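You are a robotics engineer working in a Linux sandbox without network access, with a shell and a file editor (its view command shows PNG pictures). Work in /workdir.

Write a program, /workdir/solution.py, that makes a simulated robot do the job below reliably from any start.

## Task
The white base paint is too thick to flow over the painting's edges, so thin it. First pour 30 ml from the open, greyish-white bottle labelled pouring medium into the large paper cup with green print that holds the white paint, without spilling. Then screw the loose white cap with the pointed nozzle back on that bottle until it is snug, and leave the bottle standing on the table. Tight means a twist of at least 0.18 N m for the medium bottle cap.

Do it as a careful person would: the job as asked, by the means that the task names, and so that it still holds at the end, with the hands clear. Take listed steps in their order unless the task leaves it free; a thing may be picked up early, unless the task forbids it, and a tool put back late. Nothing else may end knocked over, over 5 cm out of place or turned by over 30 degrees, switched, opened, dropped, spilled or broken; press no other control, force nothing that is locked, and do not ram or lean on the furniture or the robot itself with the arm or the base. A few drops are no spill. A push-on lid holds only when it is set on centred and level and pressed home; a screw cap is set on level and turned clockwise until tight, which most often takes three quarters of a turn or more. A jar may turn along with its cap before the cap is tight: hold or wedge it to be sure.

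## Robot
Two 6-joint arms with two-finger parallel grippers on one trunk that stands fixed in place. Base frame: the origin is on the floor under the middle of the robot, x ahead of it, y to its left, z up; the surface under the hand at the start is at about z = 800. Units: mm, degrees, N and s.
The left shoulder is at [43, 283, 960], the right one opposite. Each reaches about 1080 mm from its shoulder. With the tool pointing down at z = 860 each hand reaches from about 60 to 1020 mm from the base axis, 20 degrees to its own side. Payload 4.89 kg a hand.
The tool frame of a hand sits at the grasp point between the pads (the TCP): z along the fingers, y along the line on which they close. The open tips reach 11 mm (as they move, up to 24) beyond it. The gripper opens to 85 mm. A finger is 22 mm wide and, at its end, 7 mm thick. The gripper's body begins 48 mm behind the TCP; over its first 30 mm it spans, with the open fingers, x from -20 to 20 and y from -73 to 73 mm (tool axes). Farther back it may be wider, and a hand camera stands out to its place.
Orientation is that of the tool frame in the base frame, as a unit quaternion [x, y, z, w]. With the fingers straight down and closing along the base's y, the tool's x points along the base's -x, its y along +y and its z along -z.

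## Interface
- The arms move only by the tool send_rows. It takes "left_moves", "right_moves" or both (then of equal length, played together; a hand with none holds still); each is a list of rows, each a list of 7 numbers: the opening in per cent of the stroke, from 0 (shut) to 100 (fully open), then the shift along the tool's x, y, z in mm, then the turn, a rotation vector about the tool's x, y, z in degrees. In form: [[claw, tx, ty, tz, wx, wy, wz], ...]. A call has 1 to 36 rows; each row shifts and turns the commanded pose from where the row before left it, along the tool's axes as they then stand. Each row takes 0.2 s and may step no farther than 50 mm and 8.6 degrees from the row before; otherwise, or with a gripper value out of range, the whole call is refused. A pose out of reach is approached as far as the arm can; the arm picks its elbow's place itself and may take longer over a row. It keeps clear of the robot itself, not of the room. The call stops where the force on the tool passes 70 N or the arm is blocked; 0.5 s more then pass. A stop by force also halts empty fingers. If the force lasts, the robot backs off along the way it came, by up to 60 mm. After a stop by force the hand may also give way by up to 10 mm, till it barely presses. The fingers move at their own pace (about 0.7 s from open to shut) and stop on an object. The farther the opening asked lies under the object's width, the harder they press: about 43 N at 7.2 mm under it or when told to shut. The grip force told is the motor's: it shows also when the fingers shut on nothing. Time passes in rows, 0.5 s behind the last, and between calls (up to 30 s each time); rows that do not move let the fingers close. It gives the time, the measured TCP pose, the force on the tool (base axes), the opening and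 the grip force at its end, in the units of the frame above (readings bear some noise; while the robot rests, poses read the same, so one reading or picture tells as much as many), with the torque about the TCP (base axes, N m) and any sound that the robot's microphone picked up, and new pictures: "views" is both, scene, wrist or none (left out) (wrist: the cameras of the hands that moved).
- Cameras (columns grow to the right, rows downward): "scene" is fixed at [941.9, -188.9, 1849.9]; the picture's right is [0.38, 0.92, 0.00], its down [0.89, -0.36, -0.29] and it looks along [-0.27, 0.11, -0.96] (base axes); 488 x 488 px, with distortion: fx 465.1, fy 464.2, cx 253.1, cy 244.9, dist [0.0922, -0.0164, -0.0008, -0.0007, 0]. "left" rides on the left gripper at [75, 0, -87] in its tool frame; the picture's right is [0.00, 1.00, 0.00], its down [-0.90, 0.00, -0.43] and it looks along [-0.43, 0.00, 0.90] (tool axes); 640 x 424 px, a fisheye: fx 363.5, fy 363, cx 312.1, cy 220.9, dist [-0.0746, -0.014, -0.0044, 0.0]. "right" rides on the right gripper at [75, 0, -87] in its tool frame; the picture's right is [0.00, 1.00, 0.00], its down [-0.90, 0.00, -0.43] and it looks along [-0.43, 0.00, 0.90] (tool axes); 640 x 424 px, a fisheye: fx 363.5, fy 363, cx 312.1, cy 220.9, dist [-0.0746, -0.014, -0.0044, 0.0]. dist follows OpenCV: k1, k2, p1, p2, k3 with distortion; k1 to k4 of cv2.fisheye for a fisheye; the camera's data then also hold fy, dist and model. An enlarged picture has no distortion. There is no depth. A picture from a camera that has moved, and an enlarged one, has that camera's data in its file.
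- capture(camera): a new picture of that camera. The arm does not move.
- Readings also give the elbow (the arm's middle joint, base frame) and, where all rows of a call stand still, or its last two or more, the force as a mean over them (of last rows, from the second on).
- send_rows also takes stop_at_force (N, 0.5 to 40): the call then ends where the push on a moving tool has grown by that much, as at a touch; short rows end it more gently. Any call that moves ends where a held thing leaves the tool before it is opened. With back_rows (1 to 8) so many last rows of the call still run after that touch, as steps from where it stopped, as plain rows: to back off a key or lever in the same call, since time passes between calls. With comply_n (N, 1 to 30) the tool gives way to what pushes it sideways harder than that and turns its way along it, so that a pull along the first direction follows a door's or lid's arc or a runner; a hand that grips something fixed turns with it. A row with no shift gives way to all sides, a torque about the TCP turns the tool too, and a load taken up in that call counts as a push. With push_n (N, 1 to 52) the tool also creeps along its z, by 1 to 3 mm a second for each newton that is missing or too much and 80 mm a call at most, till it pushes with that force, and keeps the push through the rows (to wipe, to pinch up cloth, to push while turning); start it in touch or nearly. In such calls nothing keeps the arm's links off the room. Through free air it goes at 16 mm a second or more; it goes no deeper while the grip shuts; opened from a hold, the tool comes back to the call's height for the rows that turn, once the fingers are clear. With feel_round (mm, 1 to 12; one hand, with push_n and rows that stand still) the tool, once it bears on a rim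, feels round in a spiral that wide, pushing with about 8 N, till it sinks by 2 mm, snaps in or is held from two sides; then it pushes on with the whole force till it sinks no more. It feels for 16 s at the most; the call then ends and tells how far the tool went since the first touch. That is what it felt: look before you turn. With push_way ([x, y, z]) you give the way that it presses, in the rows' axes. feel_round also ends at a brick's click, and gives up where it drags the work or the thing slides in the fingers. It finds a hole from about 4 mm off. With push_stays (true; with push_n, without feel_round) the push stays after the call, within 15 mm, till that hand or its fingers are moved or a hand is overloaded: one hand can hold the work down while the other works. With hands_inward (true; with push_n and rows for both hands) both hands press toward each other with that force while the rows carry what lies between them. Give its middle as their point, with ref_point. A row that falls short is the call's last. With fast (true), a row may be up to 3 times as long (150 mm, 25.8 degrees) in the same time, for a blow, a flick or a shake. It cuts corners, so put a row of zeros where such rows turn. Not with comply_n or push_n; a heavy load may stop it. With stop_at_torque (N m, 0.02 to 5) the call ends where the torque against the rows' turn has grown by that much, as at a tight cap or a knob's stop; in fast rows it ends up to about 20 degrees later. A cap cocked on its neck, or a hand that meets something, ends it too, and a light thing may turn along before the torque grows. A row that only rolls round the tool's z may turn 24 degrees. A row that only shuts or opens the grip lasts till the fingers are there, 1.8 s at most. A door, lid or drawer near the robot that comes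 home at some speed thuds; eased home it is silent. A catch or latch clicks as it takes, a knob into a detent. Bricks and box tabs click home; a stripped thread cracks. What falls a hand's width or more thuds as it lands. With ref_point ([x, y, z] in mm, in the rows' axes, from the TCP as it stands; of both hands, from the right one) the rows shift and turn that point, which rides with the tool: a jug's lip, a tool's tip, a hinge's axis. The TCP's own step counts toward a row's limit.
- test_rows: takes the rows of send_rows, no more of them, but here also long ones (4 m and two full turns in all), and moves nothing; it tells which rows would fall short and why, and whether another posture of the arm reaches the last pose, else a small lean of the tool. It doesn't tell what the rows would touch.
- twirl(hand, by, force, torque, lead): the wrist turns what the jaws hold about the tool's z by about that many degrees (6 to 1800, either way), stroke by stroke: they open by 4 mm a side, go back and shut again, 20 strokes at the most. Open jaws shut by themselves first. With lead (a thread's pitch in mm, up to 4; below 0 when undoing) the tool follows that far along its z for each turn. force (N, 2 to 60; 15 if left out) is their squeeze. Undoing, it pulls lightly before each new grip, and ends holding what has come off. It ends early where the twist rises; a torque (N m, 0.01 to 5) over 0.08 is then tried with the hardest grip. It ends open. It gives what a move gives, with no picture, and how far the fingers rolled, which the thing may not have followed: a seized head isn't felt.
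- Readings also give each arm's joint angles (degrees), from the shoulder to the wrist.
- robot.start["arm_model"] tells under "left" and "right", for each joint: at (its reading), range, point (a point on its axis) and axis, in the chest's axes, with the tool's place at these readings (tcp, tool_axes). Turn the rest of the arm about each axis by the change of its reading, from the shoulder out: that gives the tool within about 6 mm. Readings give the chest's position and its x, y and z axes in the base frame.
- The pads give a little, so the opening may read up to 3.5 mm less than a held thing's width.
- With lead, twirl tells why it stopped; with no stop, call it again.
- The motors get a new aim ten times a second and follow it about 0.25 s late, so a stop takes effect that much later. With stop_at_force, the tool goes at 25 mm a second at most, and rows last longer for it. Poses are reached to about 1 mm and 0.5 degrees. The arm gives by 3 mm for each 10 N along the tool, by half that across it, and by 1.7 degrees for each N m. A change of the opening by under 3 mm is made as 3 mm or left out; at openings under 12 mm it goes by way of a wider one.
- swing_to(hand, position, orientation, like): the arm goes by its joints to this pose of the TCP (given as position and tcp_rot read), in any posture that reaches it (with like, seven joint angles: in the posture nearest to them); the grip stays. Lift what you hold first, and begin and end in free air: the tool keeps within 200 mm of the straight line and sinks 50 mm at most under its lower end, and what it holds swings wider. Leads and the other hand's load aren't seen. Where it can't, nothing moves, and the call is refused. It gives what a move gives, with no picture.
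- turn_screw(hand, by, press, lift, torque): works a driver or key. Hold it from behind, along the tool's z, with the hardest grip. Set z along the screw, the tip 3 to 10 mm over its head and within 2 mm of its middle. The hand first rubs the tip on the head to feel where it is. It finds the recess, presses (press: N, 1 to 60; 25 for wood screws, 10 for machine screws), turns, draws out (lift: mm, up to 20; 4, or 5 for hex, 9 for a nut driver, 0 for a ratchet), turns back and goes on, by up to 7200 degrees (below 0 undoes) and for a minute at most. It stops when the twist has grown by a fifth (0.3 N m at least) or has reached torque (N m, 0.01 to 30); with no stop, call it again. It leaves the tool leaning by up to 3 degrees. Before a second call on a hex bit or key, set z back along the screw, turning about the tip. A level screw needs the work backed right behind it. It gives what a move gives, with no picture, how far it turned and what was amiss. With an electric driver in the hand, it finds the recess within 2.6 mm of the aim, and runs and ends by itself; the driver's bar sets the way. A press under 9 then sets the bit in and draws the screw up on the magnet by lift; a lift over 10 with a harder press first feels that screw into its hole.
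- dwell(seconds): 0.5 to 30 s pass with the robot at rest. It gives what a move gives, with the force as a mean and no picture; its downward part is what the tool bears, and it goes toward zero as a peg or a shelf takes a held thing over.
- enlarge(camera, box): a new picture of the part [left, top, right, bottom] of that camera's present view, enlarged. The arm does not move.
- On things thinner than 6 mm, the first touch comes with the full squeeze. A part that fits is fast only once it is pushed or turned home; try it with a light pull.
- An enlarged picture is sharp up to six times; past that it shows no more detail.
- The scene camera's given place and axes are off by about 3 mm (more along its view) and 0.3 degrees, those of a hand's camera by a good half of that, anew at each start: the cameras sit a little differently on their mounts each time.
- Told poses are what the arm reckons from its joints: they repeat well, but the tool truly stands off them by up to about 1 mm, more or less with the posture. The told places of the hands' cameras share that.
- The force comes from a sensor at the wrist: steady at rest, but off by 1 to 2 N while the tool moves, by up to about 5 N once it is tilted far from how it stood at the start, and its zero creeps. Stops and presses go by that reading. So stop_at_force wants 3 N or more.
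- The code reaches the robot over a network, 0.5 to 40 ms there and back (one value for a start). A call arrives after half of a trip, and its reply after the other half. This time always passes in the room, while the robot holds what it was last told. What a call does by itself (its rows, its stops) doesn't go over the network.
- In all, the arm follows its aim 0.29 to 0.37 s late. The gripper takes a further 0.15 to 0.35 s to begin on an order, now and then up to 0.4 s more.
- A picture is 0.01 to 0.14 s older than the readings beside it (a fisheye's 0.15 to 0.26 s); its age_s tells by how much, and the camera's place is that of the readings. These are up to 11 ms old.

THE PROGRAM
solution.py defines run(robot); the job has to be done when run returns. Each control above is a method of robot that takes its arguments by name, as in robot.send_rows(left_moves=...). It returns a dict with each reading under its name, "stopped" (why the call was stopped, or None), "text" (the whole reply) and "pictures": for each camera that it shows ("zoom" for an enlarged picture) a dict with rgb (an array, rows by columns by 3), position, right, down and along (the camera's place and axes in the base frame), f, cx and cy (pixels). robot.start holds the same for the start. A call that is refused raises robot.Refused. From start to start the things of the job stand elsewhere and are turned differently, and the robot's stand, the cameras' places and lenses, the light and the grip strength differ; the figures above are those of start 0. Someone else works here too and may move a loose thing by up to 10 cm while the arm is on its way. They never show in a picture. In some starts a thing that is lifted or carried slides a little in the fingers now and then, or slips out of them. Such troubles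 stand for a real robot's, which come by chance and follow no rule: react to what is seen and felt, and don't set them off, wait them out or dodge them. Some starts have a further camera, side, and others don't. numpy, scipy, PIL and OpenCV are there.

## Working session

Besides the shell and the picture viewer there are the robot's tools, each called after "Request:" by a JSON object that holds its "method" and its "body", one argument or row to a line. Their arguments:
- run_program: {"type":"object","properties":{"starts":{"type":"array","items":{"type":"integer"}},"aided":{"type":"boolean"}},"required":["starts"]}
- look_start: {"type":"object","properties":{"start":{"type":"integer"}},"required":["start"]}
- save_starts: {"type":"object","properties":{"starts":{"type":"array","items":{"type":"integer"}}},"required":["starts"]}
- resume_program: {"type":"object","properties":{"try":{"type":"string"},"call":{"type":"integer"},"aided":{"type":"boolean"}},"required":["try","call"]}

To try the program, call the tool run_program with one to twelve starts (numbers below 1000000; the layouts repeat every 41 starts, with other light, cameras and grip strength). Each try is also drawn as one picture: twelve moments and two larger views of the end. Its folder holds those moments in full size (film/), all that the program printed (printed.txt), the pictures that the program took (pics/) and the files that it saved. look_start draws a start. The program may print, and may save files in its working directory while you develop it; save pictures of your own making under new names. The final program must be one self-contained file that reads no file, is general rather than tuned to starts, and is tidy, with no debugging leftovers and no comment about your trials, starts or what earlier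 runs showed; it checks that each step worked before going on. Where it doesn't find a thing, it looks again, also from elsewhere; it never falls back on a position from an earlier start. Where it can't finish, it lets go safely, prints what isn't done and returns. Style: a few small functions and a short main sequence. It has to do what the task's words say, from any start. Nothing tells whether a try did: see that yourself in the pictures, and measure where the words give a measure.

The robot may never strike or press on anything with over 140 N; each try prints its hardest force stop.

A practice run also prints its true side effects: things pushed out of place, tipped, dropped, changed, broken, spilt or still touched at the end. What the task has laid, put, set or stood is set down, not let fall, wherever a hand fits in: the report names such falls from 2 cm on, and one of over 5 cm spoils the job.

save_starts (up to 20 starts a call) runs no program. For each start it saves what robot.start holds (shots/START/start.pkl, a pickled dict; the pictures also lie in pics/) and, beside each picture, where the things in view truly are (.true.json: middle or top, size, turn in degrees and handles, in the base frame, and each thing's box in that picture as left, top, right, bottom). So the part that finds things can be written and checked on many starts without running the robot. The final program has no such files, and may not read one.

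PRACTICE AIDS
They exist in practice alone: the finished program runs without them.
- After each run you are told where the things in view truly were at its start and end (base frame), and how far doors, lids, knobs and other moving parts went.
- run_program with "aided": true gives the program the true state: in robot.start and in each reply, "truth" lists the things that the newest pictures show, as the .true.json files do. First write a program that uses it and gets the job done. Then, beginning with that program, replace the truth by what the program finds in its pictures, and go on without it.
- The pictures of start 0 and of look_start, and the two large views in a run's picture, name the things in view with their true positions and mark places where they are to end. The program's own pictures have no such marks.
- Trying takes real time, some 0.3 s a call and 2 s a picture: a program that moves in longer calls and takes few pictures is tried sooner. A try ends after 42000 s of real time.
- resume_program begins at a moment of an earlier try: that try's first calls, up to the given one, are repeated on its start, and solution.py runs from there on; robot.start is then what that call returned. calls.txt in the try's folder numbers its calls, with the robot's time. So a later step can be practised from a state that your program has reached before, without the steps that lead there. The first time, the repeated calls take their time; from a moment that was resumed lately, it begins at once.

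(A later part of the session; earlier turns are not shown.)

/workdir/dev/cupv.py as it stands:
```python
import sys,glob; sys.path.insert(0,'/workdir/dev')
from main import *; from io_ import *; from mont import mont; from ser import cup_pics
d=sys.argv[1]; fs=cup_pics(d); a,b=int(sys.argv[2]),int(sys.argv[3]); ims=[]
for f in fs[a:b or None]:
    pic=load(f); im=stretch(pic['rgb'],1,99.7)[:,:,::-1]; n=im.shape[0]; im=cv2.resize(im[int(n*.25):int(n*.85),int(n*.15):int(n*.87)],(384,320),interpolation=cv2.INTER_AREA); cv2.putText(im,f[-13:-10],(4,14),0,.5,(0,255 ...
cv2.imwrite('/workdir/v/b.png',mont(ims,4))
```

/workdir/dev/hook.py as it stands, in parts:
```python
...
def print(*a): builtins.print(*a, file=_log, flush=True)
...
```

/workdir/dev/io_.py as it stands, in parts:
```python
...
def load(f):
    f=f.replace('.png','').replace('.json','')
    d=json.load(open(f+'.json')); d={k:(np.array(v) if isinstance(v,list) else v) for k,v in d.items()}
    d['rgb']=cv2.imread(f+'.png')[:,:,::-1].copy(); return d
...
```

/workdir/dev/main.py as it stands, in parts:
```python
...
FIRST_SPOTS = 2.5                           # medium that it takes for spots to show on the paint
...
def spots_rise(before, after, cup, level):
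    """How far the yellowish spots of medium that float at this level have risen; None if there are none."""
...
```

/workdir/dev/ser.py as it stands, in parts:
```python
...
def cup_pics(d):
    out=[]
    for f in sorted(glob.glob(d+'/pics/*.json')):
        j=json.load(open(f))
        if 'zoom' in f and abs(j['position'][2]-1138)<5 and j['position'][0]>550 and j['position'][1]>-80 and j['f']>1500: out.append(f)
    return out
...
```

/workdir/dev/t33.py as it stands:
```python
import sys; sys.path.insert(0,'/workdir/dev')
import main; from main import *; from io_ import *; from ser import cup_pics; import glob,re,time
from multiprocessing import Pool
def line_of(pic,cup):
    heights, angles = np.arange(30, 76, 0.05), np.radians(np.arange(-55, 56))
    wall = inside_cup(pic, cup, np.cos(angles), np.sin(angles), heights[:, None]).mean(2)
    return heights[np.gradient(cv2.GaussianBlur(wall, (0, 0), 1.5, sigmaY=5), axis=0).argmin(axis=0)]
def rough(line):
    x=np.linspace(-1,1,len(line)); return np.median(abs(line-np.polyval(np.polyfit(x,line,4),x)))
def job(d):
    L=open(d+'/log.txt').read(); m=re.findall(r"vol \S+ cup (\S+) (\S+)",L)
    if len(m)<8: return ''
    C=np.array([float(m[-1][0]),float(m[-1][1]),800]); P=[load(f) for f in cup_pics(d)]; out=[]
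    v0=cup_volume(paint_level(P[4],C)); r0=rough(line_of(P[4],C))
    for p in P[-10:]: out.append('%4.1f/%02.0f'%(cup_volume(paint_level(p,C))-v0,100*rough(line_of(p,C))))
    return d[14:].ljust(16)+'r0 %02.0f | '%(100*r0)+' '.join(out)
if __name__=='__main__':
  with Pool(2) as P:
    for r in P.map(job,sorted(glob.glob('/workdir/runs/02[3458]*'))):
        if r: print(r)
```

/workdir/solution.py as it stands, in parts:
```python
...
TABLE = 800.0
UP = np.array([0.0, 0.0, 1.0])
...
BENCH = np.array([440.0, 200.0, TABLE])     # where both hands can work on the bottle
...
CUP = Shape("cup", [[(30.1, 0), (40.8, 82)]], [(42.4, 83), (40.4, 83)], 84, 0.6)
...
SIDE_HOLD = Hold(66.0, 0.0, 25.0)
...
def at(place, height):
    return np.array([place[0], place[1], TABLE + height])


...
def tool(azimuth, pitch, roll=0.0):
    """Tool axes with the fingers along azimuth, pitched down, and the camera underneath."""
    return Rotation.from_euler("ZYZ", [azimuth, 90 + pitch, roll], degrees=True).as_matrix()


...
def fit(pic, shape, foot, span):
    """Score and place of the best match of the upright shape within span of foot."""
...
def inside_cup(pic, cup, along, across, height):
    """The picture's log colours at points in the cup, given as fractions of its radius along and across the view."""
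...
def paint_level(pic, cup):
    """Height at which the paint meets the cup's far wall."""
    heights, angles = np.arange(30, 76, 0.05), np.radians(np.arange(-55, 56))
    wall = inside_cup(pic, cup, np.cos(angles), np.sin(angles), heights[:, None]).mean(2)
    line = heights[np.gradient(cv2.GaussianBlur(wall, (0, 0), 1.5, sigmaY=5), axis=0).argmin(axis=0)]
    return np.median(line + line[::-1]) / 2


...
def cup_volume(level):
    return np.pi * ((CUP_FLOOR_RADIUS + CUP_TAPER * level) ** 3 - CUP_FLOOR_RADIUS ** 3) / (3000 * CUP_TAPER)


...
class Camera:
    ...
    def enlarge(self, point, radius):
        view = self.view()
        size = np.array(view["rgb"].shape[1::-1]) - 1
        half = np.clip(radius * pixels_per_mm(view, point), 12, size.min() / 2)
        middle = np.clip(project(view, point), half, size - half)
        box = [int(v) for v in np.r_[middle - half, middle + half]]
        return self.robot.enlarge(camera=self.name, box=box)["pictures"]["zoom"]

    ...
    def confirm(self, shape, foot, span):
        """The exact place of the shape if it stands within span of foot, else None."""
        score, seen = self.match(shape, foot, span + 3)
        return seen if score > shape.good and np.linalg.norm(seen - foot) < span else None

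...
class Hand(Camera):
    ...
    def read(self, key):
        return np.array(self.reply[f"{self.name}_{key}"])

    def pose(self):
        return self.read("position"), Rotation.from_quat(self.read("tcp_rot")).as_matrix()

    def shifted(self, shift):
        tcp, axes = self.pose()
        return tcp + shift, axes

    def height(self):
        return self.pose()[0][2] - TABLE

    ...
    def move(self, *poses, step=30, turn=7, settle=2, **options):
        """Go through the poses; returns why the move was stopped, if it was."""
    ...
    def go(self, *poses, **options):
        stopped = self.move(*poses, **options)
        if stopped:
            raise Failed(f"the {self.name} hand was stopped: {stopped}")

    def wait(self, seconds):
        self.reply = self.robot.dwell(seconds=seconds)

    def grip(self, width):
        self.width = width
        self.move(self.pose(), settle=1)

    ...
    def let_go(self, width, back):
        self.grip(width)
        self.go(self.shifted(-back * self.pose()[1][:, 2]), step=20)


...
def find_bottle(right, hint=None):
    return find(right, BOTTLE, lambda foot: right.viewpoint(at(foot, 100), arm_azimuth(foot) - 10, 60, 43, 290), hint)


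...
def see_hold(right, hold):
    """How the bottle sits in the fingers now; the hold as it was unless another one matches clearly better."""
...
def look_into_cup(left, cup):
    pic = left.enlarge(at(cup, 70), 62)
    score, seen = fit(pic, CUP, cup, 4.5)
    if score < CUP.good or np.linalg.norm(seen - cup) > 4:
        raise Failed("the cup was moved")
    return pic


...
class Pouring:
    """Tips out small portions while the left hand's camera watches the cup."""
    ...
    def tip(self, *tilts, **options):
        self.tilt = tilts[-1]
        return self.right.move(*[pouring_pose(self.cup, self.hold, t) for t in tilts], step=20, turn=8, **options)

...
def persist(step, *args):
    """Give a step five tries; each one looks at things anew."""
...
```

```bash
cd /workdir; cp solution.py dev/final_v1.py; cat > dev/t40.py <<'E'
import sys; sys.path.insert(0,'/workdir/dev')
from t33 import *
CUPS={417:(854,-86),829:(816,20),1240:(869,-101),1651:(861,-144),2062:(873,-33),2474:(865,-39),2885:(863,-64),3296:(843,-93),3707:(865,-39),4118:(894,-136),4529:(842,-45),4941:(828,27)}
def job2(k):
    d='/workdir/runs/030_start%d'%k; fs=cup_pics(d)
    if len(fs)<8: return '%d few %d'%(k,len(fs))
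    P=[load(f) for f in fs]
    s,C=fit(P[4],CUP,np.array([*CUPS[k],800.]),10); out=[]
    v0=cup_volume(paint_level(P[4],C)); r0=rough(line_of(P[4],C))
    for p in P[-8:]: out.append('%4.1f/%02.0f'%(cup_volume(paint_level(p,C))-v0,100*rough(line_of(p,C))))
    return '%5d n%d s%.2f v0 %.0f r0 %02.0f | '%(k,len(fs),s,v0,100*r0)+' '.join(out)
if __name__=='__main__':
  with Pool(2) as P:
    for r in P.map(job2,list(CUPS)): print(r)
E
python3 dev/t40.py; ls runs/030_start2885; head -5 runs/030_start2885/calls.txt | cut -c1-200
```

```text
  417 n22 s1.10 v0 149 r0 01 | -0.2/01  4.7/05 11.1/01 17.7/01 21.7/01 25.2/01 27.7/01 30.2/02
  829 n22 s1.07 v0 150 r0 01 |  0.9/05  8.3/01 15.4/01 20.0/01 23.7/01 25.7/01 27.8/01 29.2/01
 1240 n22 s1.28 v0 148 r0 01 |  6.7/01 10.5/01 17.1/02 20.5/01 24.2/01 26.6/01 28.5/01 30.1/01
 1651 n28 s1.08 v0 144 r0 01 |  6.1/08 16.3/08 16.4/08 16.3/08 16.4/07 16.5/08 21.8/14 21.8/14
 2062 n27 s1.12 v0 148 r0 02 | 23.4/02 26.2/02 26.3/01 26.5/02 26.7/02 27.2/01 28.3/02 29.9/01
 2474 n22 s0.98 v0 149 r0 01 |  2.3/13  6.8/11 16.0/01 22.3/01 26.5/01 28.1/01 28.6/01 29.7/01
 2885 n25 s1.36 v0 146 r0 01 | 19.8/01 24.2/01 26.8/01 28.5/01 28.6/01 28.6/01 28.8/01 29.3/01
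 3296 n20 s1.31 v0 148 r0 02 |  0.5/01  7.2/01 14.5/01 20.1/01 24.0/01 26.6/01 28.5/01 29.9/01
 3707 n28 s1.14 v0 149 r0 01 |  0.6/01  3.3/01  9.8/01 15.6/01 20.6/01 24.4/01 27.0/01 28.9/01
 4118 n26 s1.13 v0 148 r0 01 | -0.9/15  8.1/15 11.3/08 11.1/08 23.3/02 26.6/01 28.6/01 30.1/01
 4529 n32 s1.20 v0 148 r0 01 | 20.8/01 20.7/01 21.6/01 24.1/01 26.2/01 27.5/01 29.0/01 31.0/01
 4941 n26 s1.09 v0 149 r0 01 | 16.5/01 16.5/01 17.3/01 19.0/01 21.5/01 24.3/01 26.4/01 29.3/01
calls.txt
film
film.png
pics
printed.txt
solution.py
1 3.5 s send_rows
2 5.6 s send_rows
3 5.6 s enlarge
4 5.8 s enlarge
5 6.1 s enlarge
```

View /workdir/runs/030_start2885/film.png

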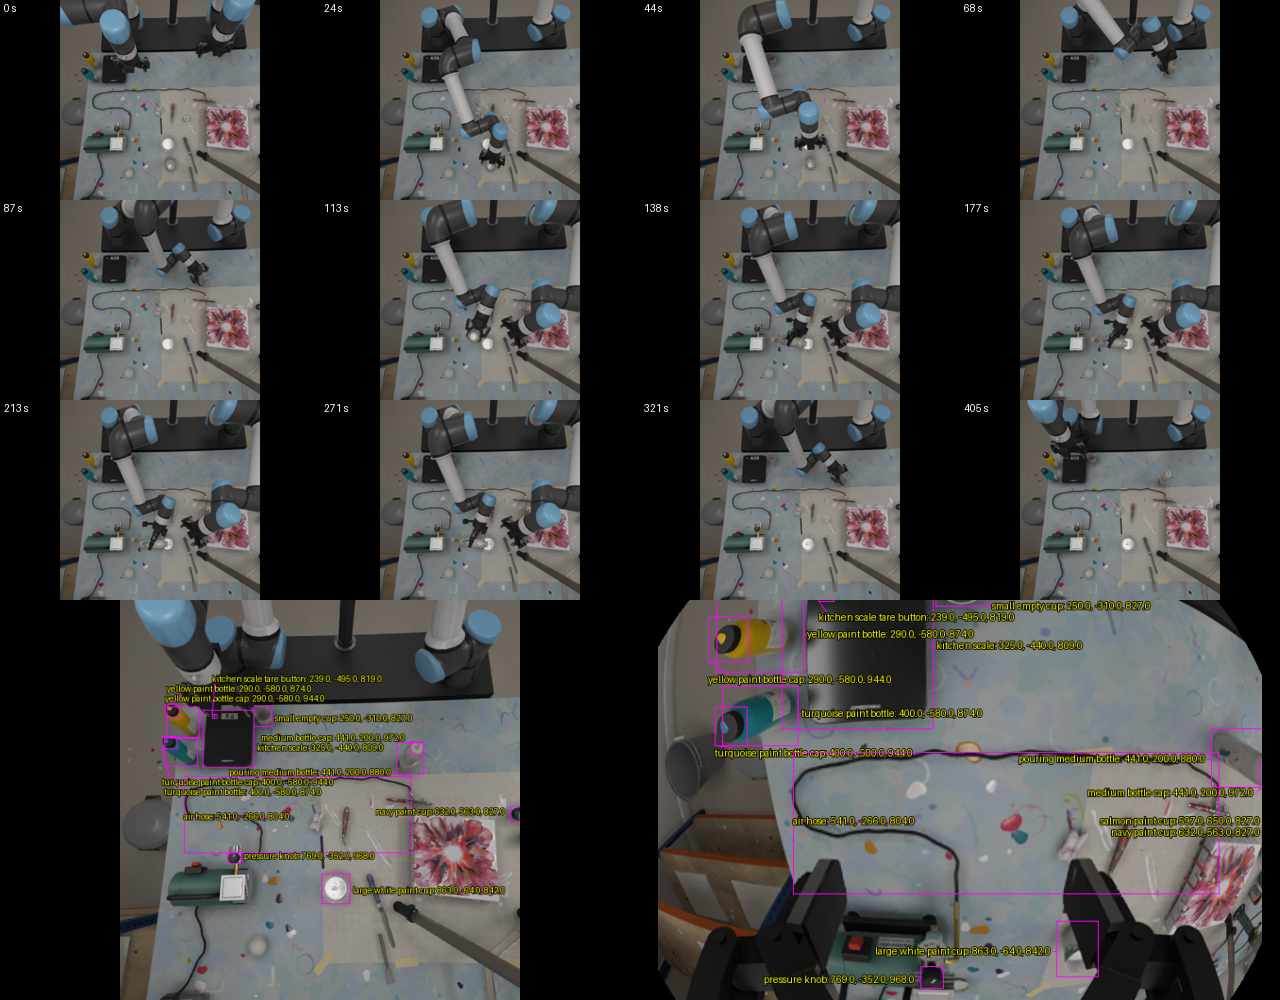

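```bash
cd /workdir; python3 dev/cupv.py runs/030_start1651 -12 0; cat > dev/t41.py <<'E'
import sys; sys.path.insert(0,'/workdir/dev')
from t33 import *
d='/workdir/runs/030_start%s'%sys.argv[1]; fs=cup_pics(d); P=[load(f) for f in fs]
s,C=fit(P[4],CUP,np.array([float(sys.argv[2]),float(sys.argv[3]),800.]),10)
v0=cup_volume(paint_level(P[4],C)); sp=FIRST_SPOTS
for a,b,f in zip(P[4:],P[5:],fs[5:]):
    lv=paint_level(b,C); e=cup_volume(lv)-v0; r=spots_rise(a,b,C,lv); L=line_of(b,C)
    if r is None: sp=max(sp,e)
    else: sp+=cup_volume(lv)-cup_volume(lv-r)
    print(f[-13:-10],'edge %.1f rough %.2f spots %.1f rise %s'%(e,rough(L),sp,r if r is None else round(r,2)),' pct',np.round([cup_volume(x)-v0 for x in np.percentile((L+L[::-1])/2,[10,50,90])],1))
E
python3 dev/t41.py 1651 861 -144
```

```text
094 edge -0.1 rough 0.01 spots 2.5 rise None  pct [-0.3 -0.1  0.2]
099 edge -0.1 rough 0.01 spots 2.5 rise None  pct [-0.2 -0.1  0.3]
104 edge -0.3 rough 0.01 spots 2.5 rise None  pct [-0.5 -0.3  0. ]
109 edge -0.3 rough 0.01 spots 2.5 rise None  pct [-0.5 -0.3  0.1]
114 edge 0.0 rough 0.01 spots 2.5 rise None  pct [-0.1  0.   0.3]
119 edge 0.2 rough 0.01 spots 2.5 rise None  pct [0.  0.2 0.4]
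124 edge 0.0 rough 0.01 spots 2.5 rise None  pct [-0.1  0.   0.3]
129 edge 0.1 rough 0.02 spots 2.5 rise None  pct [0.  0.1 0.5]
133 edge -0.2 rough 0.01 spots 2.5 rise None  pct [-0.4 -0.2  0.2]
138 edge -3.8 rough 0.12 spots 2.5 rise None  pct [-4.3 -3.8 -2.5]
143 edge -4.1 rough 0.12 spots 2.5 rise None  pct [-4.5 -4.1 -2.9]
148 edge -3.5 rough 0.10 spots 2.5 rise None  pct [-4.  -3.5 -2.6]
152 edge -3.5 rough 0.09 spots 1.9 rise -0.15  pct [-4.1 -3.5 -2.9]
157 edge -3.4 rough 0.09 spots 2.3 rise 0.1  pct [-3.8 -3.4 -2.7]
162 edge 6.0 rough 0.08 spots 7.8 rise 1.4  pct [5.7 6.  6.4]
166 edge 6.1 rough 0.08 spots 14.4 rise 1.7  pct [5.8 6.1 6.5]
171 edge 16.3 rough 0.08 spots 19.0 rise 1.15  pct [15.8 16.3 17.4]
175 edge 16.4 rough 0.08 spots 19.8 rise 0.2  pct [16.  16.4 17.6]
180 edge 16.3 rough 0.08 spots 19.6 rise -0.05  pct [15.8 16.3 17.4]
185 edge 16.4 rough 0.07 spots 19.4 rise -0.05  pct [16.  16.4 17.4]
189 edge 16.5 rough 0.08 spots 19.6 rise 0.05  pct [16.1 16.5 17.4]
194 edge 21.8 rough 0.14 spots 25.9 rise 1.55  pct [21.2 21.8 23.3]
198 edge 21.8 rough 0.14 spots 27.7 rise 0.45  pct [21.2 21.8 23.3]
```

View /workdir/v/b.png

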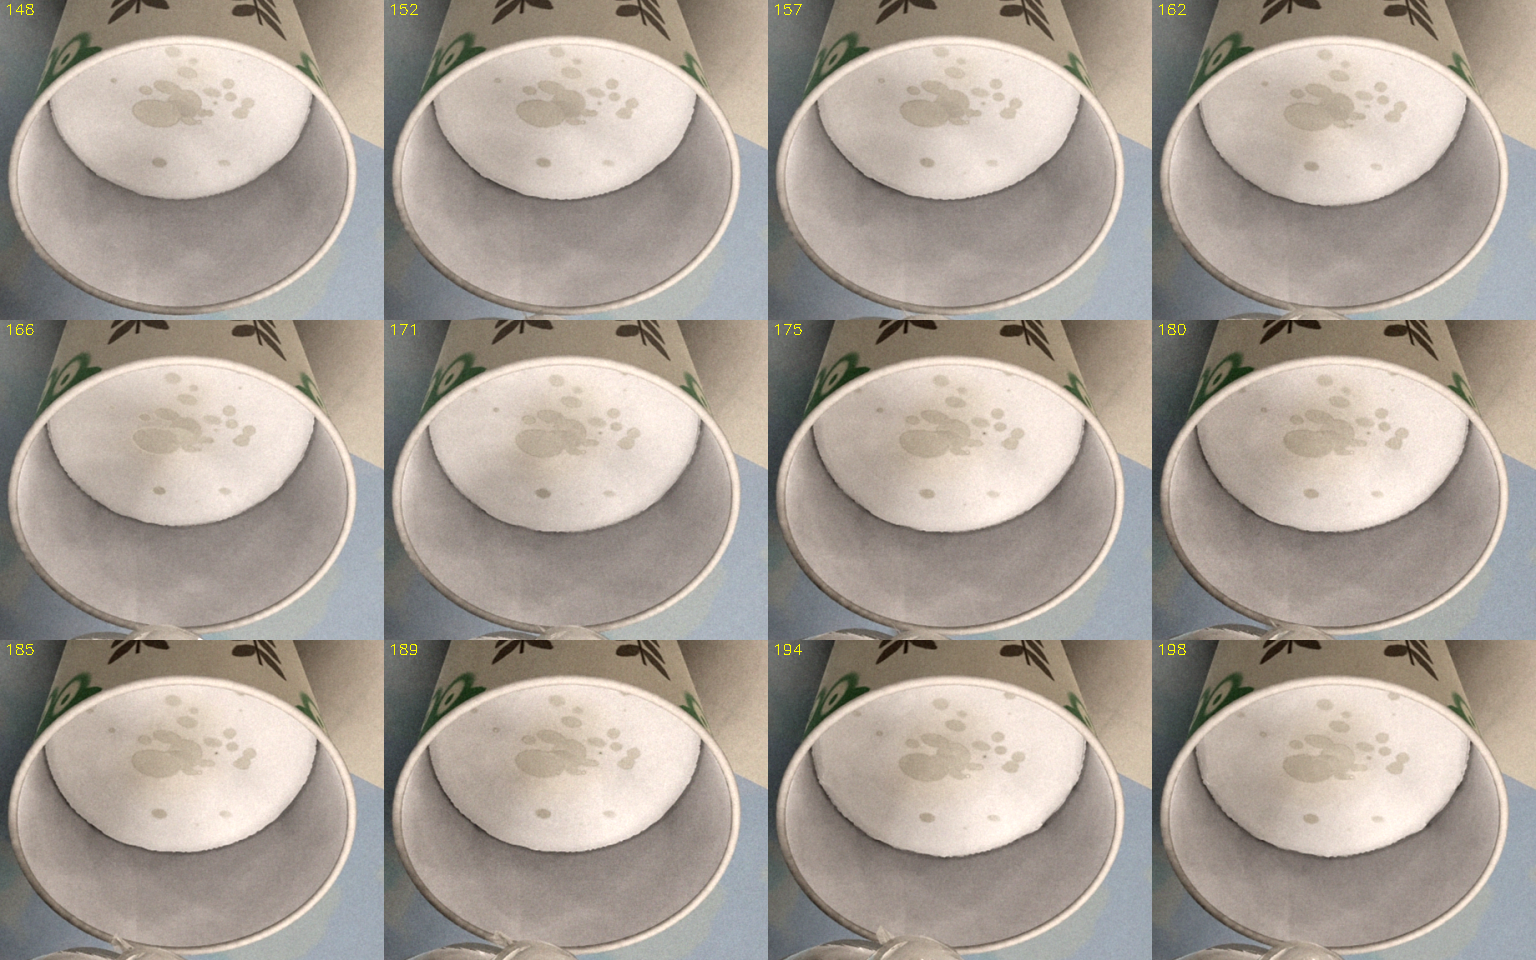

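```bash
cd /workdir; grep -n "dwell" runs/030_start1651/calls.txt | tail -3; N=$(grep "dwell" runs/030_start1651/calls.txt | tail -1 | cut -d' ' -f1); sed -n "$((N-2)),$((N+4))p" runs/030_start1651/calls.txt
cp dev/final_v1.py solution.py; cat >> solution.py <<'E'


class _R:
    def __init__(s, r):
        s._r = r; s.Refused = r.Refused
        s.start = {**r.dwell(seconds=0.5)}
        s.start["pictures"] = {n: r.capture(camera=n)["pictures"][n] for n in ("left", "right", "scene")}
    def __getattr__(s, k): return getattr(s._r, k)


def run(robot):
    robot = _R(robot)
    left, right = Hand(robot, "left", 1), Hand(robot, "right", -1)
    right.width = 45
    p = Pouring(left, right)
    p.cup = left.confirm(CUP, np.array([861., -144, 800]), 14)
    p.hold = see_hold(right, SIDE_HOLD)
    tilt = np.degrees(np.arccos((right.pose()[1] @ tool(0, p.hold.pitch).T)[2, 2]))
    peak = tilt + 10
    def rough(pic):
        heights, angles = np.arange(30, 76, 0.05), np.radians(np.arange(-55, 56))
        wall = inside_cup(pic, p.cup, np.cos(angles), np.sin(angles), heights[:, None]).mean(2)
        line = heights[np.gradient(cv2.GaussianBlur(wall, (0, 0), 1.5, sigmaY=5), axis=0).argmin(axis=0)]
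        x = np.linspace(-1, 1, len(line)); return np.median(abs(line - np.polyval(np.polyfit(x, line, 4), x)))
    pic = look_into_cup(left, p.cup); extra = 0
    print(p.cup, p.hold, tilt, "vol %.1f rough %.2f" % (cup_volume(paint_level(pic, p.cup)), rough(pic)))
    smooth = 0
    for i in range(14):
        peak += 0.5
        p.tip(*peak - np.array([7, 5, 3, 1.7, 0.8, 0.3, 0, 0, 0, 5, 10]), settle=0)
        right.wait(3)
        before, pic = pic, look_into_cup(left, p.cup)
        lv = paint_level(pic, p.cup); r = spots_rise(before, pic, p.cup, lv)
        if r is not None: extra += cup_volume(lv) - cup_volume(lv - r)
        print("%.1f vol %.1f rough %.2f rise %s extra %.1f" % (peak, cup_volume(lv), rough(pic), r, extra))
        smooth += rough(pic) < 0.03
        if smooth >= 2: break
E
```

```text
158:158 258.6 s dwell
162:162 266.4 s dwell
166:166 274.1 s dwell
164 266.7 s capture
165 270.6 s send_rows
166 274.1 s dwell
167 274.2 s enlarge
168 278.3 s send_rows
169 281.4 s send_rows
170 287.3 s send_rows
```

Request:
{"method": "resume_program", "body": {
  "try": "030_start1651",
  "call": 166,
  "aided": false
}}

```text
start 1651: the program ran to its end; ended at 371 s after 49 calls; force stops 0; side effects: medium tipped; medium is still touched; picture: runs/031_start1651/film.png
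truly, at the start (base frame, mm): pouring medium bottle middle [1000.0, -142.0, 880.0], turned -104.0 degrees; large white paint cup middle [861.0, -144.0, 842.0], turned 12.0 degrees; pressure knob middle [769.0, -402.0, 968.0], turned to 120.0 degrees (shut 0.0, open 240.0); air hose middle [541.0, -316.0, 804.0]; crumpled paper towel middle [643.0, -171.0, 808.0]; airbrush middle [560.0, 159.0, 806.0], turned 82.0 degrees; painting spatula middle [674.0, -75.0, 807.0], turned -9.0 degrees
truly, at the end (base frame, mm): pouring medium bottle middle [858.0, -218.0, 929.0], turned -8.0 degrees; large white paint cup middle [861.0, -144.0, 842.0], turned 12.0 degrees; stir stick middle [746.0, -155.0, 801.0], turned 2.0 degrees; pressure knob middle [769.0, -402.0, 968.0], turned to 120.0 degrees (shut 0.0, open 240.0); crumpled paper towel middle [643.0, -171.0, 808.0]; shallow drip dish middle [1030.0, -360.0, 806.0], turned -90.0 degrees; air compressor middle [821.0, -480.0, 897.0], turned -90.0 degrees; offset spatula middle [934.0, 32.0, 807.0], turned 17.0 degrees; painting spatula middle [674.0, -75.0, 807.0], turned -9.0 degrees; first leg lock middle [927.0, 104.0, 877.0], turned to -0.0 degrees (shut 0.0, open 70.0); first tripod leg middle [952.0, 129.0, 901.0], slid to -0.0 (shut 0.0, open 180.0); medium bottle cap middle [700.0, 20.0, 823.0], turned -90.0 degrees; air hose middle [541.0, -316.0, 804.0]; plastic paint spreader middle [1072.0, 35.0, 805.0], turned 10.0 degrees; air compressor cord middle [1039.0, -547.0, 816.0]; white paint bottle cap middle [1250.0, -120.0, 944.0], turned -66.0 degrees
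truly, parts that move: pressure knob turns from 0 (shut) to 240 (open) degrees: 120 at the start, 120 to 120 on the way, 120 at the end; first leg lock turns from 0 (shut) to 70 (open) degrees: -0 at the start, -0 to -0 on the way, -0 at the end; first tripod leg slides from 0 (shut) to 180 (open) mm: -0 at the start, -0 to -0 on the way, -0 at the end; compressor switch turns from 14 (shut) to -14 (open) degrees: 14 at the start, 14 to 14 on the way, 14 at the end
[ 859.9 -141.3  800. ] Hold(height=np.float64(73.5000000000001), depth=np.float64(6.000000000000033), pitch=np.float64(21.0)) 80.66186039354709 vol 166.6 rough 0.15
91.2 vol 171.6 rough 0.08 rise -1.1102230246251565e-16 extra 0.0
91.7 vol 171.6 rough 0.08 rise 1.9499999999999993 extra 7.9
92.2 vol 171.7 rough 0.07 rise 1.5999999999999996 extra 14.4
92.7 vol 171.7 rough 0.08 rise 1.4499999999999995 extra 20.3
93.2 vol 171.6 rough 0.07 rise 1.0999999999999996 extra 24.8
93.7 vol 171.7 rough 0.06 rise 1.1999999999999997 extra 29.7
94.2 vol 171.8 rough 0.08 rise None extra 29.7
94.7 vol 171.9 rough 0.09 rise 2.0999999999999996 extra 38.2
95.2 vol 172.0 rough 0.08 rise 1.2999999999999996 extra 43.5
95.7 vol 171.7 rough 0.50 rise 0.7999999999999998 extra 46.8
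96.2 vol 171.8 rough 0.13 rise 0.6999999999999997 extra 49.6
96.7 vol 171.7 rough 0.09 rise 0.6499999999999997 extra 52.3
97.2 vol 171.8 rough 0.08 rise 0.04999999999999982 extra 52.5
97.7 vol 171.7 rough 0.13 rise -0.0500000000000001 extra 52.3
```

```bash
cd /workdir; cp solution.py dev/probe1.py; cp dev/final_v1.py solution.py; cmp solution.py runs/030_start2885/solution.py && echo restored; ls runs/031_start1651/pics | wc -l; python3 dev/cupv.py runs/031_start1651 -16 0
```

```text
restored
40
```

View /workdir/v/b.png

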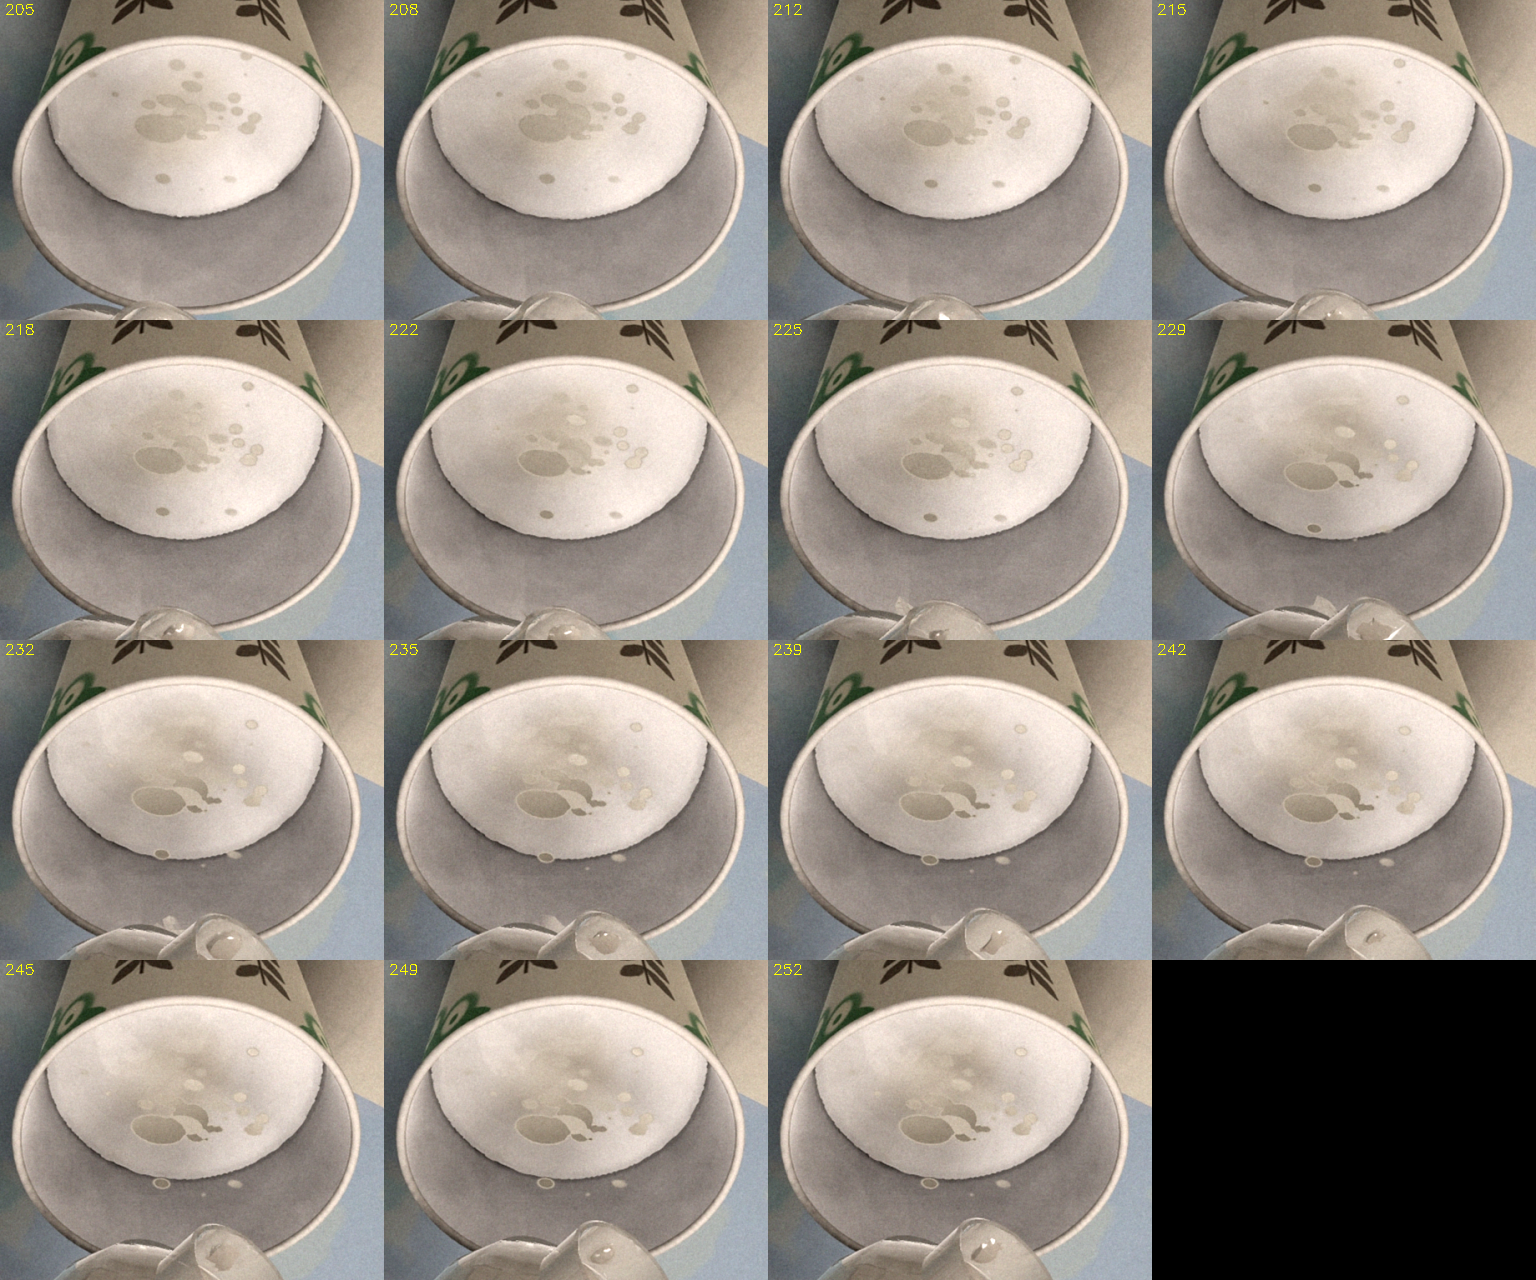

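```bash
cd /workdir; for k in 1651 1240; do grep dwell runs/030_start$k/calls.txt | tail -1; grep -n twirl runs/030_start$k/calls.txt; done; sed -n 166,186p runs/030_start1651/calls.txt
cat > dev/weigh.py <<'E'


class _R:
    def __init__(s, r):
        s._r = r; s.Refused = r.Refused
        s.start = {**r.dwell(seconds=0.5)}
        s.start["pictures"] = {n: r.capture(camera=n)["pictures"][n] for n in ("left", "right", "scene")}
    def __getattr__(s, k): return getattr(s._r, k)


def run(robot):
    robot = _R(robot)
    left, right = Hand(robot, "left", 1), Hand(robot, "right", -1)
    if robot.start["t"] < 100:
        left.go(left.rest)
        persist(fetch_bottle, right)
    foot = persist(hold_from_side, right)
    low = right.pose(); high = right.shifted(12 * UP); out = []
    def force():
        right.wait(2); right.wait(6); return right.read("contact_force")[2]
    right.grip(85); right.move(high, step=4); empty = force(); right.move(low, step=4)
    for i in range(8):
        right.grip(45); right.move(high, step=4); full = force(); right.move(low, step=4)
        right.grip(85); right.move(high, step=4); e2 = force(); right.move(low, step=4)
        out.append((empty + e2) / 2 - full); empty = e2
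    print("weights N", np.round(out, 3), "median g %.1f mean g %.1f" % (np.median(out) / 9.81e-3, np.mean(out) / 9.81e-3))
    right.let_go(85, 80)
E
cat dev/final_v1.py dev/weigh.py > solution.py; python3 -m py_compile solution.py
```

```text
166 274.1 s dwell
224:224 396.5 s twirl
142 221.8 s dwell
200:200 342.6 s twirl
166 274.1 s dwell
167 274.2 s enlarge
168 278.3 s send_rows
169 281.4 s send_rows
170 287.3 s send_rows
171 287.3 s capture
172 292.4 s send_rows
173 292.4 s capture
174 296.1 s send_rows
175 296.1 s capture
176 300.0 s send_rows
177 301.7 s send_rows
178 303.6 s send_rows
179 303.6 s test_rows
180 305.7 s send_rows
181 305.7 s enlarge
182 308.9 s send_rows
183 309.0 s enlarge
184 311.6 s send_rows
185 313.3 s send_rows
186 315.0 s send_rows
```

Request:
{"method": "resume_program", "body": {
  "try": "030_start1651",
  "call": 178
}}

```text
start 1651: the program ran to its end; ended at 558 s after 98 calls; force stops 0; side effects: none; picture: runs/032_start1651/film.png
truly, at the start (base frame, mm): pouring medium bottle middle [1000.0, -142.0, 880.0], turned -104.0 degrees; large white paint cup middle [861.0, -144.0, 842.0], turned 12.0 degrees; pressure knob middle [769.0, -402.0, 968.0], turned to 120.0 degrees (shut 0.0, open 240.0); air hose middle [541.0, -316.0, 804.0]; crumpled paper towel middle [643.0, -171.0, 808.0]; airbrush middle [560.0, 159.0, 806.0], turned 82.0 degrees; painting spatula middle [674.0, -75.0, 807.0], turned -9.0 degrees
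truly, at the end (base frame, mm): pouring medium bottle middle [441.0, 199.0, 880.0], turned -30.0 degrees; large white paint cup middle [861.0, -144.0, 842.0], turned 12.0 degrees; airbrush middle [560.0, 159.0, 806.0], turned 82.0 degrees; airbrush trigger middle [593.0, 165.0, 807.0], slid to -0.0 (shut 0.0, open 4.0); medium bottle cap middle [700.0, 20.0, 823.0], turned -90.0 degrees; painting spatula middle [674.0, -75.0, 807.0], turned -9.0 degrees; wet painting middle [768.0, 271.0, 826.0], turned -96.0 degrees; salmon paint cup middle [597.0, 600.0, 827.0], turned -90.0 degrees; navy paint cup middle [632.0, 513.0, 827.0], turned -90.0 degrees; crumpled paper towel middle [643.0, -171.0, 808.0]
truly, parts that move: pressure knob turns from 0 (shut) to 240 (open) degrees: 120 at the start, 120 to 120 on the way, 120 at the end; first leg lock turns from 0 (shut) to 70 (open) degrees: -0 at the start, -0 to -0 on the way, -0 at the end; first tripod leg slides from 0 (shut) to 180 (open) mm: -0 at the start, -0 to -0 on the way, -0 at the end; airbrush trigger slides from 0 (shut) to 4 (open) mm: -0 at the start, -0 to -0 on the way, -0 at the end
weights N [1.95 2.1  1.8  1.9  1.3  1.55 1.1  1.55] median g 170.7 mean g 168.8
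```

Request:
{"method": "resume_program", "body": {
  "try": "030_start1651",
  "call": 1
}}

```text
start 1651: the program ran to its end; ended at 298 s after 131 calls; force stops 0; side effects: none; picture: runs/033_start1651/film.png
truly, at the start (base frame, mm): pouring medium bottle middle [1000.0, -142.0, 880.0], turned -104.0 degrees; large white paint cup middle [861.0, -144.0, 842.0], turned 12.0 degrees; pressure knob middle [769.0, -402.0, 968.0], turned to 120.0 degrees (shut 0.0, open 240.0); air hose middle [541.0, -316.0, 804.0]; crumpled paper towel middle [643.0, -171.0, 808.0]; airbrush middle [560.0, 159.0, 806.0], turned 82.0 degrees; painting spatula middle [674.0, -75.0, 807.0], turned -9.0 degrees
truly, at the end (base frame, mm): pouring medium bottle middle [444.0, 202.0, 880.0], turned -36.0 degrees; large white paint cup middle [861.0, -144.0, 842.0], turned 12.0 degrees; airbrush middle [560.0, 159.0, 806.0], turned 82.0 degrees; airbrush trigger middle [593.0, 165.0, 807.0], slid to -0.0 (shut 0.0, open 4.0); medium bottle cap middle [700.0, 20.0, 823.0], turned -90.0 degrees; painting spatula middle [674.0, -75.0, 807.0], turned -9.0 degrees; wet painting middle [768.0, 271.0, 826.0], turned -96.0 degrees; salmon paint cup middle [597.0, 600.0, 827.0], turned -90.0 degrees; navy paint cup middle [632.0, 513.0, 827.0], turned -90.0 degrees; crumpled paper towel middle [643.0, -171.0, 808.0]
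truly, parts that move: pressure knob turns from 0 (shut) to 240 (open) degrees: 120 at the start, 120 to 120 on the way, 120 at the end; first leg lock turns from 0 (shut) to 70 (open) degrees: -0 at the start, -0 to -0 on the way, -0 at the end; first tripod leg slides from 0 (shut) to 180 (open) mm: -0 at the start, -0 to -0 on the way, -0 at the end; bleed valve slides from 0 (shut) to 4 (open) mm: -0 at the start, -0 to -0 on the way, -0 at the end; airbrush trigger slides from 0 (shut) to 4 (open) mm: -0 at the start, -0 to -0 on the way, -0 at the end
weights N [2.45 2.1  1.85 2.15 2.55 2.1  2.65 2.5 ] median g 234.5 mean g 233.8
```

```bash
cd /workdir; sed -n 142,157p runs/030_start1240/calls.txt
```

```text
142 221.8 s dwell
143 221.8 s enlarge
144 226.0 s send_rows
145 229.0 s send_rows
146 234.7 s send_rows
147 234.7 s capture
148 239.9 s send_rows
149 239.9 s capture
150 243.7 s send_rows
151 243.7 s capture
152 247.7 s send_rows
153 249.6 s send_rows
154 251.4 s send_rows
155 251.4 s test_rows
156 253.7 s send_rows
157 253.7 s enlarge
```

```bash
cd /workdir; cp dev/final_v1.py solution.py; grep -h -o '{[^{}]*"kitchen scale"[^{}]*}' -r shots/11/ | head -2; python3 - <<'E'
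import json,glob
for f in sorted(glob.glob('/workdir/shots/11/**/*.true.json',recursive=True))[:3]:
    j=json.load(open(f)); L=j if isinstance(j,list) else next(v for v in j.values() if isinstance(v,list))
    for t in L:
        if 'scale' in t['name'] or 'pouring' in t['name']: print(f[-24:],t)
E
cat > dev/scale.py <<'E'


class _R:
    def __init__(s, r):
        s._r = r; s.Refused = r.Refused
        s.start = {**r.dwell(seconds=0.5)}
        s.start["pictures"] = {n: r.capture(camera=n)["pictures"][n] for n in ("left", "right", "scene")}
    def __getattr__(s, k): return getattr(s._r, k)


def run(robot):
    robot = _R(robot)
    left, right = Hand(robot, "left", 1), Hand(robot, "right", -1)
    if robot.start["t"] < 100:
        left.go(left.rest)
        persist(fetch_bottle, right)
    foot = find_bottle(right, BENCH)
    axes = tool(0, 90); scale = np.array([350.0, SCALE_Y, TABLE])
    right.go((at(foot, 330) - [0, 100, 0], axes), (at(foot, 230), axes))
    right.go((at(foot, 119), axes), step=10)
    right.grip(45)
    print("opening", right.read("opening"))
    right.go((at(foot, 320), axes), (at([420, -200], 320), axes), (at(scale, 320), axes), (at(scale, 175), axes), step=20)
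    print(right.move((at(scale, 120), axes), step=4, stop_at_force=5), right.height())
    right.let_go(85, 150)
    right.go(right.shifted([-60, 0, 0]))
    right.wait(3)
    pic = right.enlarge(np.array([245.0, SCALE_Y, 818]), 70)
    cv2.imwrite("scale_hand.png", pic["rgb"][:, :, ::-1])
    right.go(right.shifted([60, 300, 60]))
    pic = Camera(robot, "scene").enlarge(np.array([280.0, SCALE_Y, 818]), 120)
    cv2.imwrite("scale_scene.png", pic["rgb"][:, :, ::-1])
E
(cat dev/final_v1.py dev/scale.py; echo "SCALE_Y = -490.0") > solution.py; python3 -m py_compile solution.py
```

```text
{"name": "kitchen scale", "centre": [325.0, -490.0, 809.0], "size": [170.0, 220.0, 18.0], "yaw": -90.0, "tilt": 0, "foot_top_z": [800.0, 818.0], "box": [0, 270, 18, 311]}
{"name": "kitchen scale", "centre": [325.0, -490.0, 809.0], "size": [170.0, 220.0, 18.0], "yaw": -90.0, "tilt": 0, "foot_top_z": [800.0, 818.0], "box": [71, -63, 240, 113]}
/pics/000_left.true.json {'name': 'pouring medium bottle', 'centre': [1000.0, -142.0, 880.0], 'size': [60.0, 60.0, 160.0], 'yaw': -104.0, 'tilt': 0, 'foot_top_z': [800.0, 960.0], 'box': [152, 370, 189, 419]}
/pics/000_left.true.json {'name': 'kitchen scale', 'centre': [325.0, -490.0, 809.0], 'size': [170.0, 220.0, 18.0], 'yaw': -90.0, 'tilt': 0, 'foot_top_z': [800.0, 818.0], 'box': [-37, -10, 39, 127]}
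pics/000_right.true.json {'name': 'pouring medium bottle', 'centre': [1000.0, -142.0, 880.0], 'size': [60.0, 60.0, 160.0], 'yaw': -104.0, 'tilt': 0, 'foot_top_z': [800.0, 960.0], 'box': [364, 378, 414, 448]}
pics/000_right.true.json {'name': 'kitchen scale', 'centre': [325.0, -490.0, 809.0], 'size': [170.0, 220.0, 18.0], 'yaw': -90.0, 'tilt': 0, 'foot_top_z': [800.0, 818.0], 'box': [71, -63, 240, 113]}
pics/000_scene.true.json {'name': 'pouring medium bottle', 'centre': [1000.0, -142.0, 880.0], 'size': [60.0, 60.0, 160.0], 'yaw': -104.0, 'tilt': 0, 'foot_top_z': [800.0, 960.0], 'box': [296, 366, 333, 405]}
pics/000_scene.true.json {'name': 'kitchen scale', 'centre': [325.0, -490.0, 809.0], 'size': [170.0, 220.0, 18.0], 'yaw': -90.0, 'tilt': 0, 'foot_top_z': [800.0, 818.0], 'box': [0, 270, 18, 311]}
```

Request:
{"method": "resume_program", "body": {
  "try": "030_start1651",
  "call": 178
}}

```text
start 1651: the program ran to its end; ended at 344 s after 20 calls; force stops 0; side effects: none; picture: runs/034_start1651/film.png
truly, at the start (base frame, mm): pouring medium bottle middle [1000.0, -142.0, 880.0], turned -104.0 degrees; large white paint cup middle [861.0, -144.0, 842.0], turned 12.0 degrees; pressure knob middle [769.0, -402.0, 968.0], turned to 120.0 degrees (shut 0.0, open 240.0); air hose middle [541.0, -316.0, 804.0]; crumpled paper towel middle [643.0, -171.0, 808.0]; airbrush middle [560.0, 159.0, 806.0], turned 82.0 degrees; painting spatula middle [674.0, -75.0, 807.0], turned -9.0 degrees
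truly, at the end (base frame, mm): pouring medium bottle middle [348.0, -490.0, 898.0], turned -26.0 degrees; large white paint cup middle [861.0, -144.0, 842.0], turned 12.0 degrees; small empty cup middle [250.0, -360.0, 827.0], turned -90.0 degrees; salmon paint cup middle [597.0, 600.0, 827.0], turned -90.0 degrees; navy paint cup middle [632.0, 513.0, 827.0], turned -90.0 degrees; air hose middle [541.0, -316.0, 804.0]
truly, parts that move: pressure knob turns from 0 (shut) to 240 (open) degrees: 120 at the start, 120 to 120 on the way, 120 at the end; airbrush trigger slides from 0 (shut) to 4 (open) mm: -0 at the start, -0 to -0 on the way, -0 at the end; kitchen scale tare button slides from 0 (shut) to 2 (open) mm: -0 at the start, -0 to -0 on the way, -0 at the end; bleed valve slides from 0 (shut) to 4 (open) mm: -0 at the start, -0 to -0 on the way, -0 at the end; compressor switch turns from 14 (shut) to -14 (open) degrees: 14 at the start, 14 to 14 on the way, 14 at the end
opening 57.7
stopped in row 11 (right hand): the force on the tool changed by as much as was asked; the commanded pose now lies on the row's line, as far along as the tool got 144.89999999999998
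```

Request:
{"method": "resume_program", "body": {
  "try": "030_start1651",
  "call": 1
}}

```text
start 1651: the program ran to its end; ended at 86 s after 53 calls; force stops 0; side effects: none; picture: runs/035_start1651/film.png
truly, at the start (base frame, mm): pouring medium bottle middle [1000.0, -142.0, 880.0], turned -104.0 degrees; large white paint cup middle [861.0, -144.0, 842.0], turned 12.0 degrees; pressure knob middle [769.0, -402.0, 968.0], turned to 120.0 degrees (shut 0.0, open 240.0); air hose middle [541.0, -316.0, 804.0]; crumpled paper towel middle [643.0, -171.0, 808.0]; airbrush middle [560.0, 159.0, 806.0], turned 82.0 degrees; painting spatula middle [674.0, -75.0, 807.0], turned -9.0 degrees
truly, at the end (base frame, mm): pouring medium bottle middle [348.0, -489.0, 898.0], turned -26.0 degrees; large white paint cup middle [861.0, -144.0, 842.0], turned 12.0 degrees; small empty cup middle [250.0, -360.0, 827.0], turned -90.0 degrees; salmon paint cup middle [597.0, 600.0, 827.0], turned -90.0 degrees; navy paint cup middle [632.0, 513.0, 827.0], turned -90.0 degrees; air hose middle [541.0, -316.0, 804.0]
truly, parts that move: pressure knob turns from 0 (shut) to 240 (open) degrees: 120 at the start, 120 to 120 on the way, 120 at the end; first leg lock turns from 0 (shut) to 70 (open) degrees: -0 at the start, -0 to -0 on the way, -0 at the end; first tripod leg slides from 0 (shut) to 180 (open) mm: -0 at the start, -0 to -0 on the way, -0 at the end; bleed valve slides from 0 (shut) to 4 (open) mm: -0 at the start, -0 to -0 on the way, -0 at the end; airbrush trigger slides from 0 (shut) to 4 (open) mm: -0 at the start, -0 to -0 on the way, -0 at the end; kitchen scale tare button slides from 0 (shut) to 2 (open) mm: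 -0 at the start, -0 to -0 on the way, -0 at the end; compressor switch turns from 14 (shut) to -14 (open) degrees: 14 at the start, 14 to 14 on the way, 14 at the end
opening 58.5
stopped in row 11 (right hand): the force on the tool changed by as much as was asked; the commanded pose now lies on the row's line, as far along as the tool got 141.70000000000005
```

```bash
cd /workdir; cp dev/final_v1.py solution.py; ls runs/034* runs/035*; python3 - <<'E'
import cv2,numpy as np,glob
ims=[cv2.resize(cv2.imread(f),(420,420)) for d in ('035','034') for f in sorted(glob.glob('/workdir/runs/%s*/scale_*.png'%d))]
print(len(ims)); cv2.imwrite('/workdir/v/b.png',np.vstack([np.hstack(ims[:2]),np.hstack(ims[2:])]))
E
```

```text
runs/034_start1651:
calls.txt
film
film.png
pics
printed.txt
scale_hand.png
scale_scene.png
solution.py

runs/035_start1651:
calls.txt
film
film.png
pics
printed.txt
scale_hand.png
scale_scene.png
solution.py
4
```

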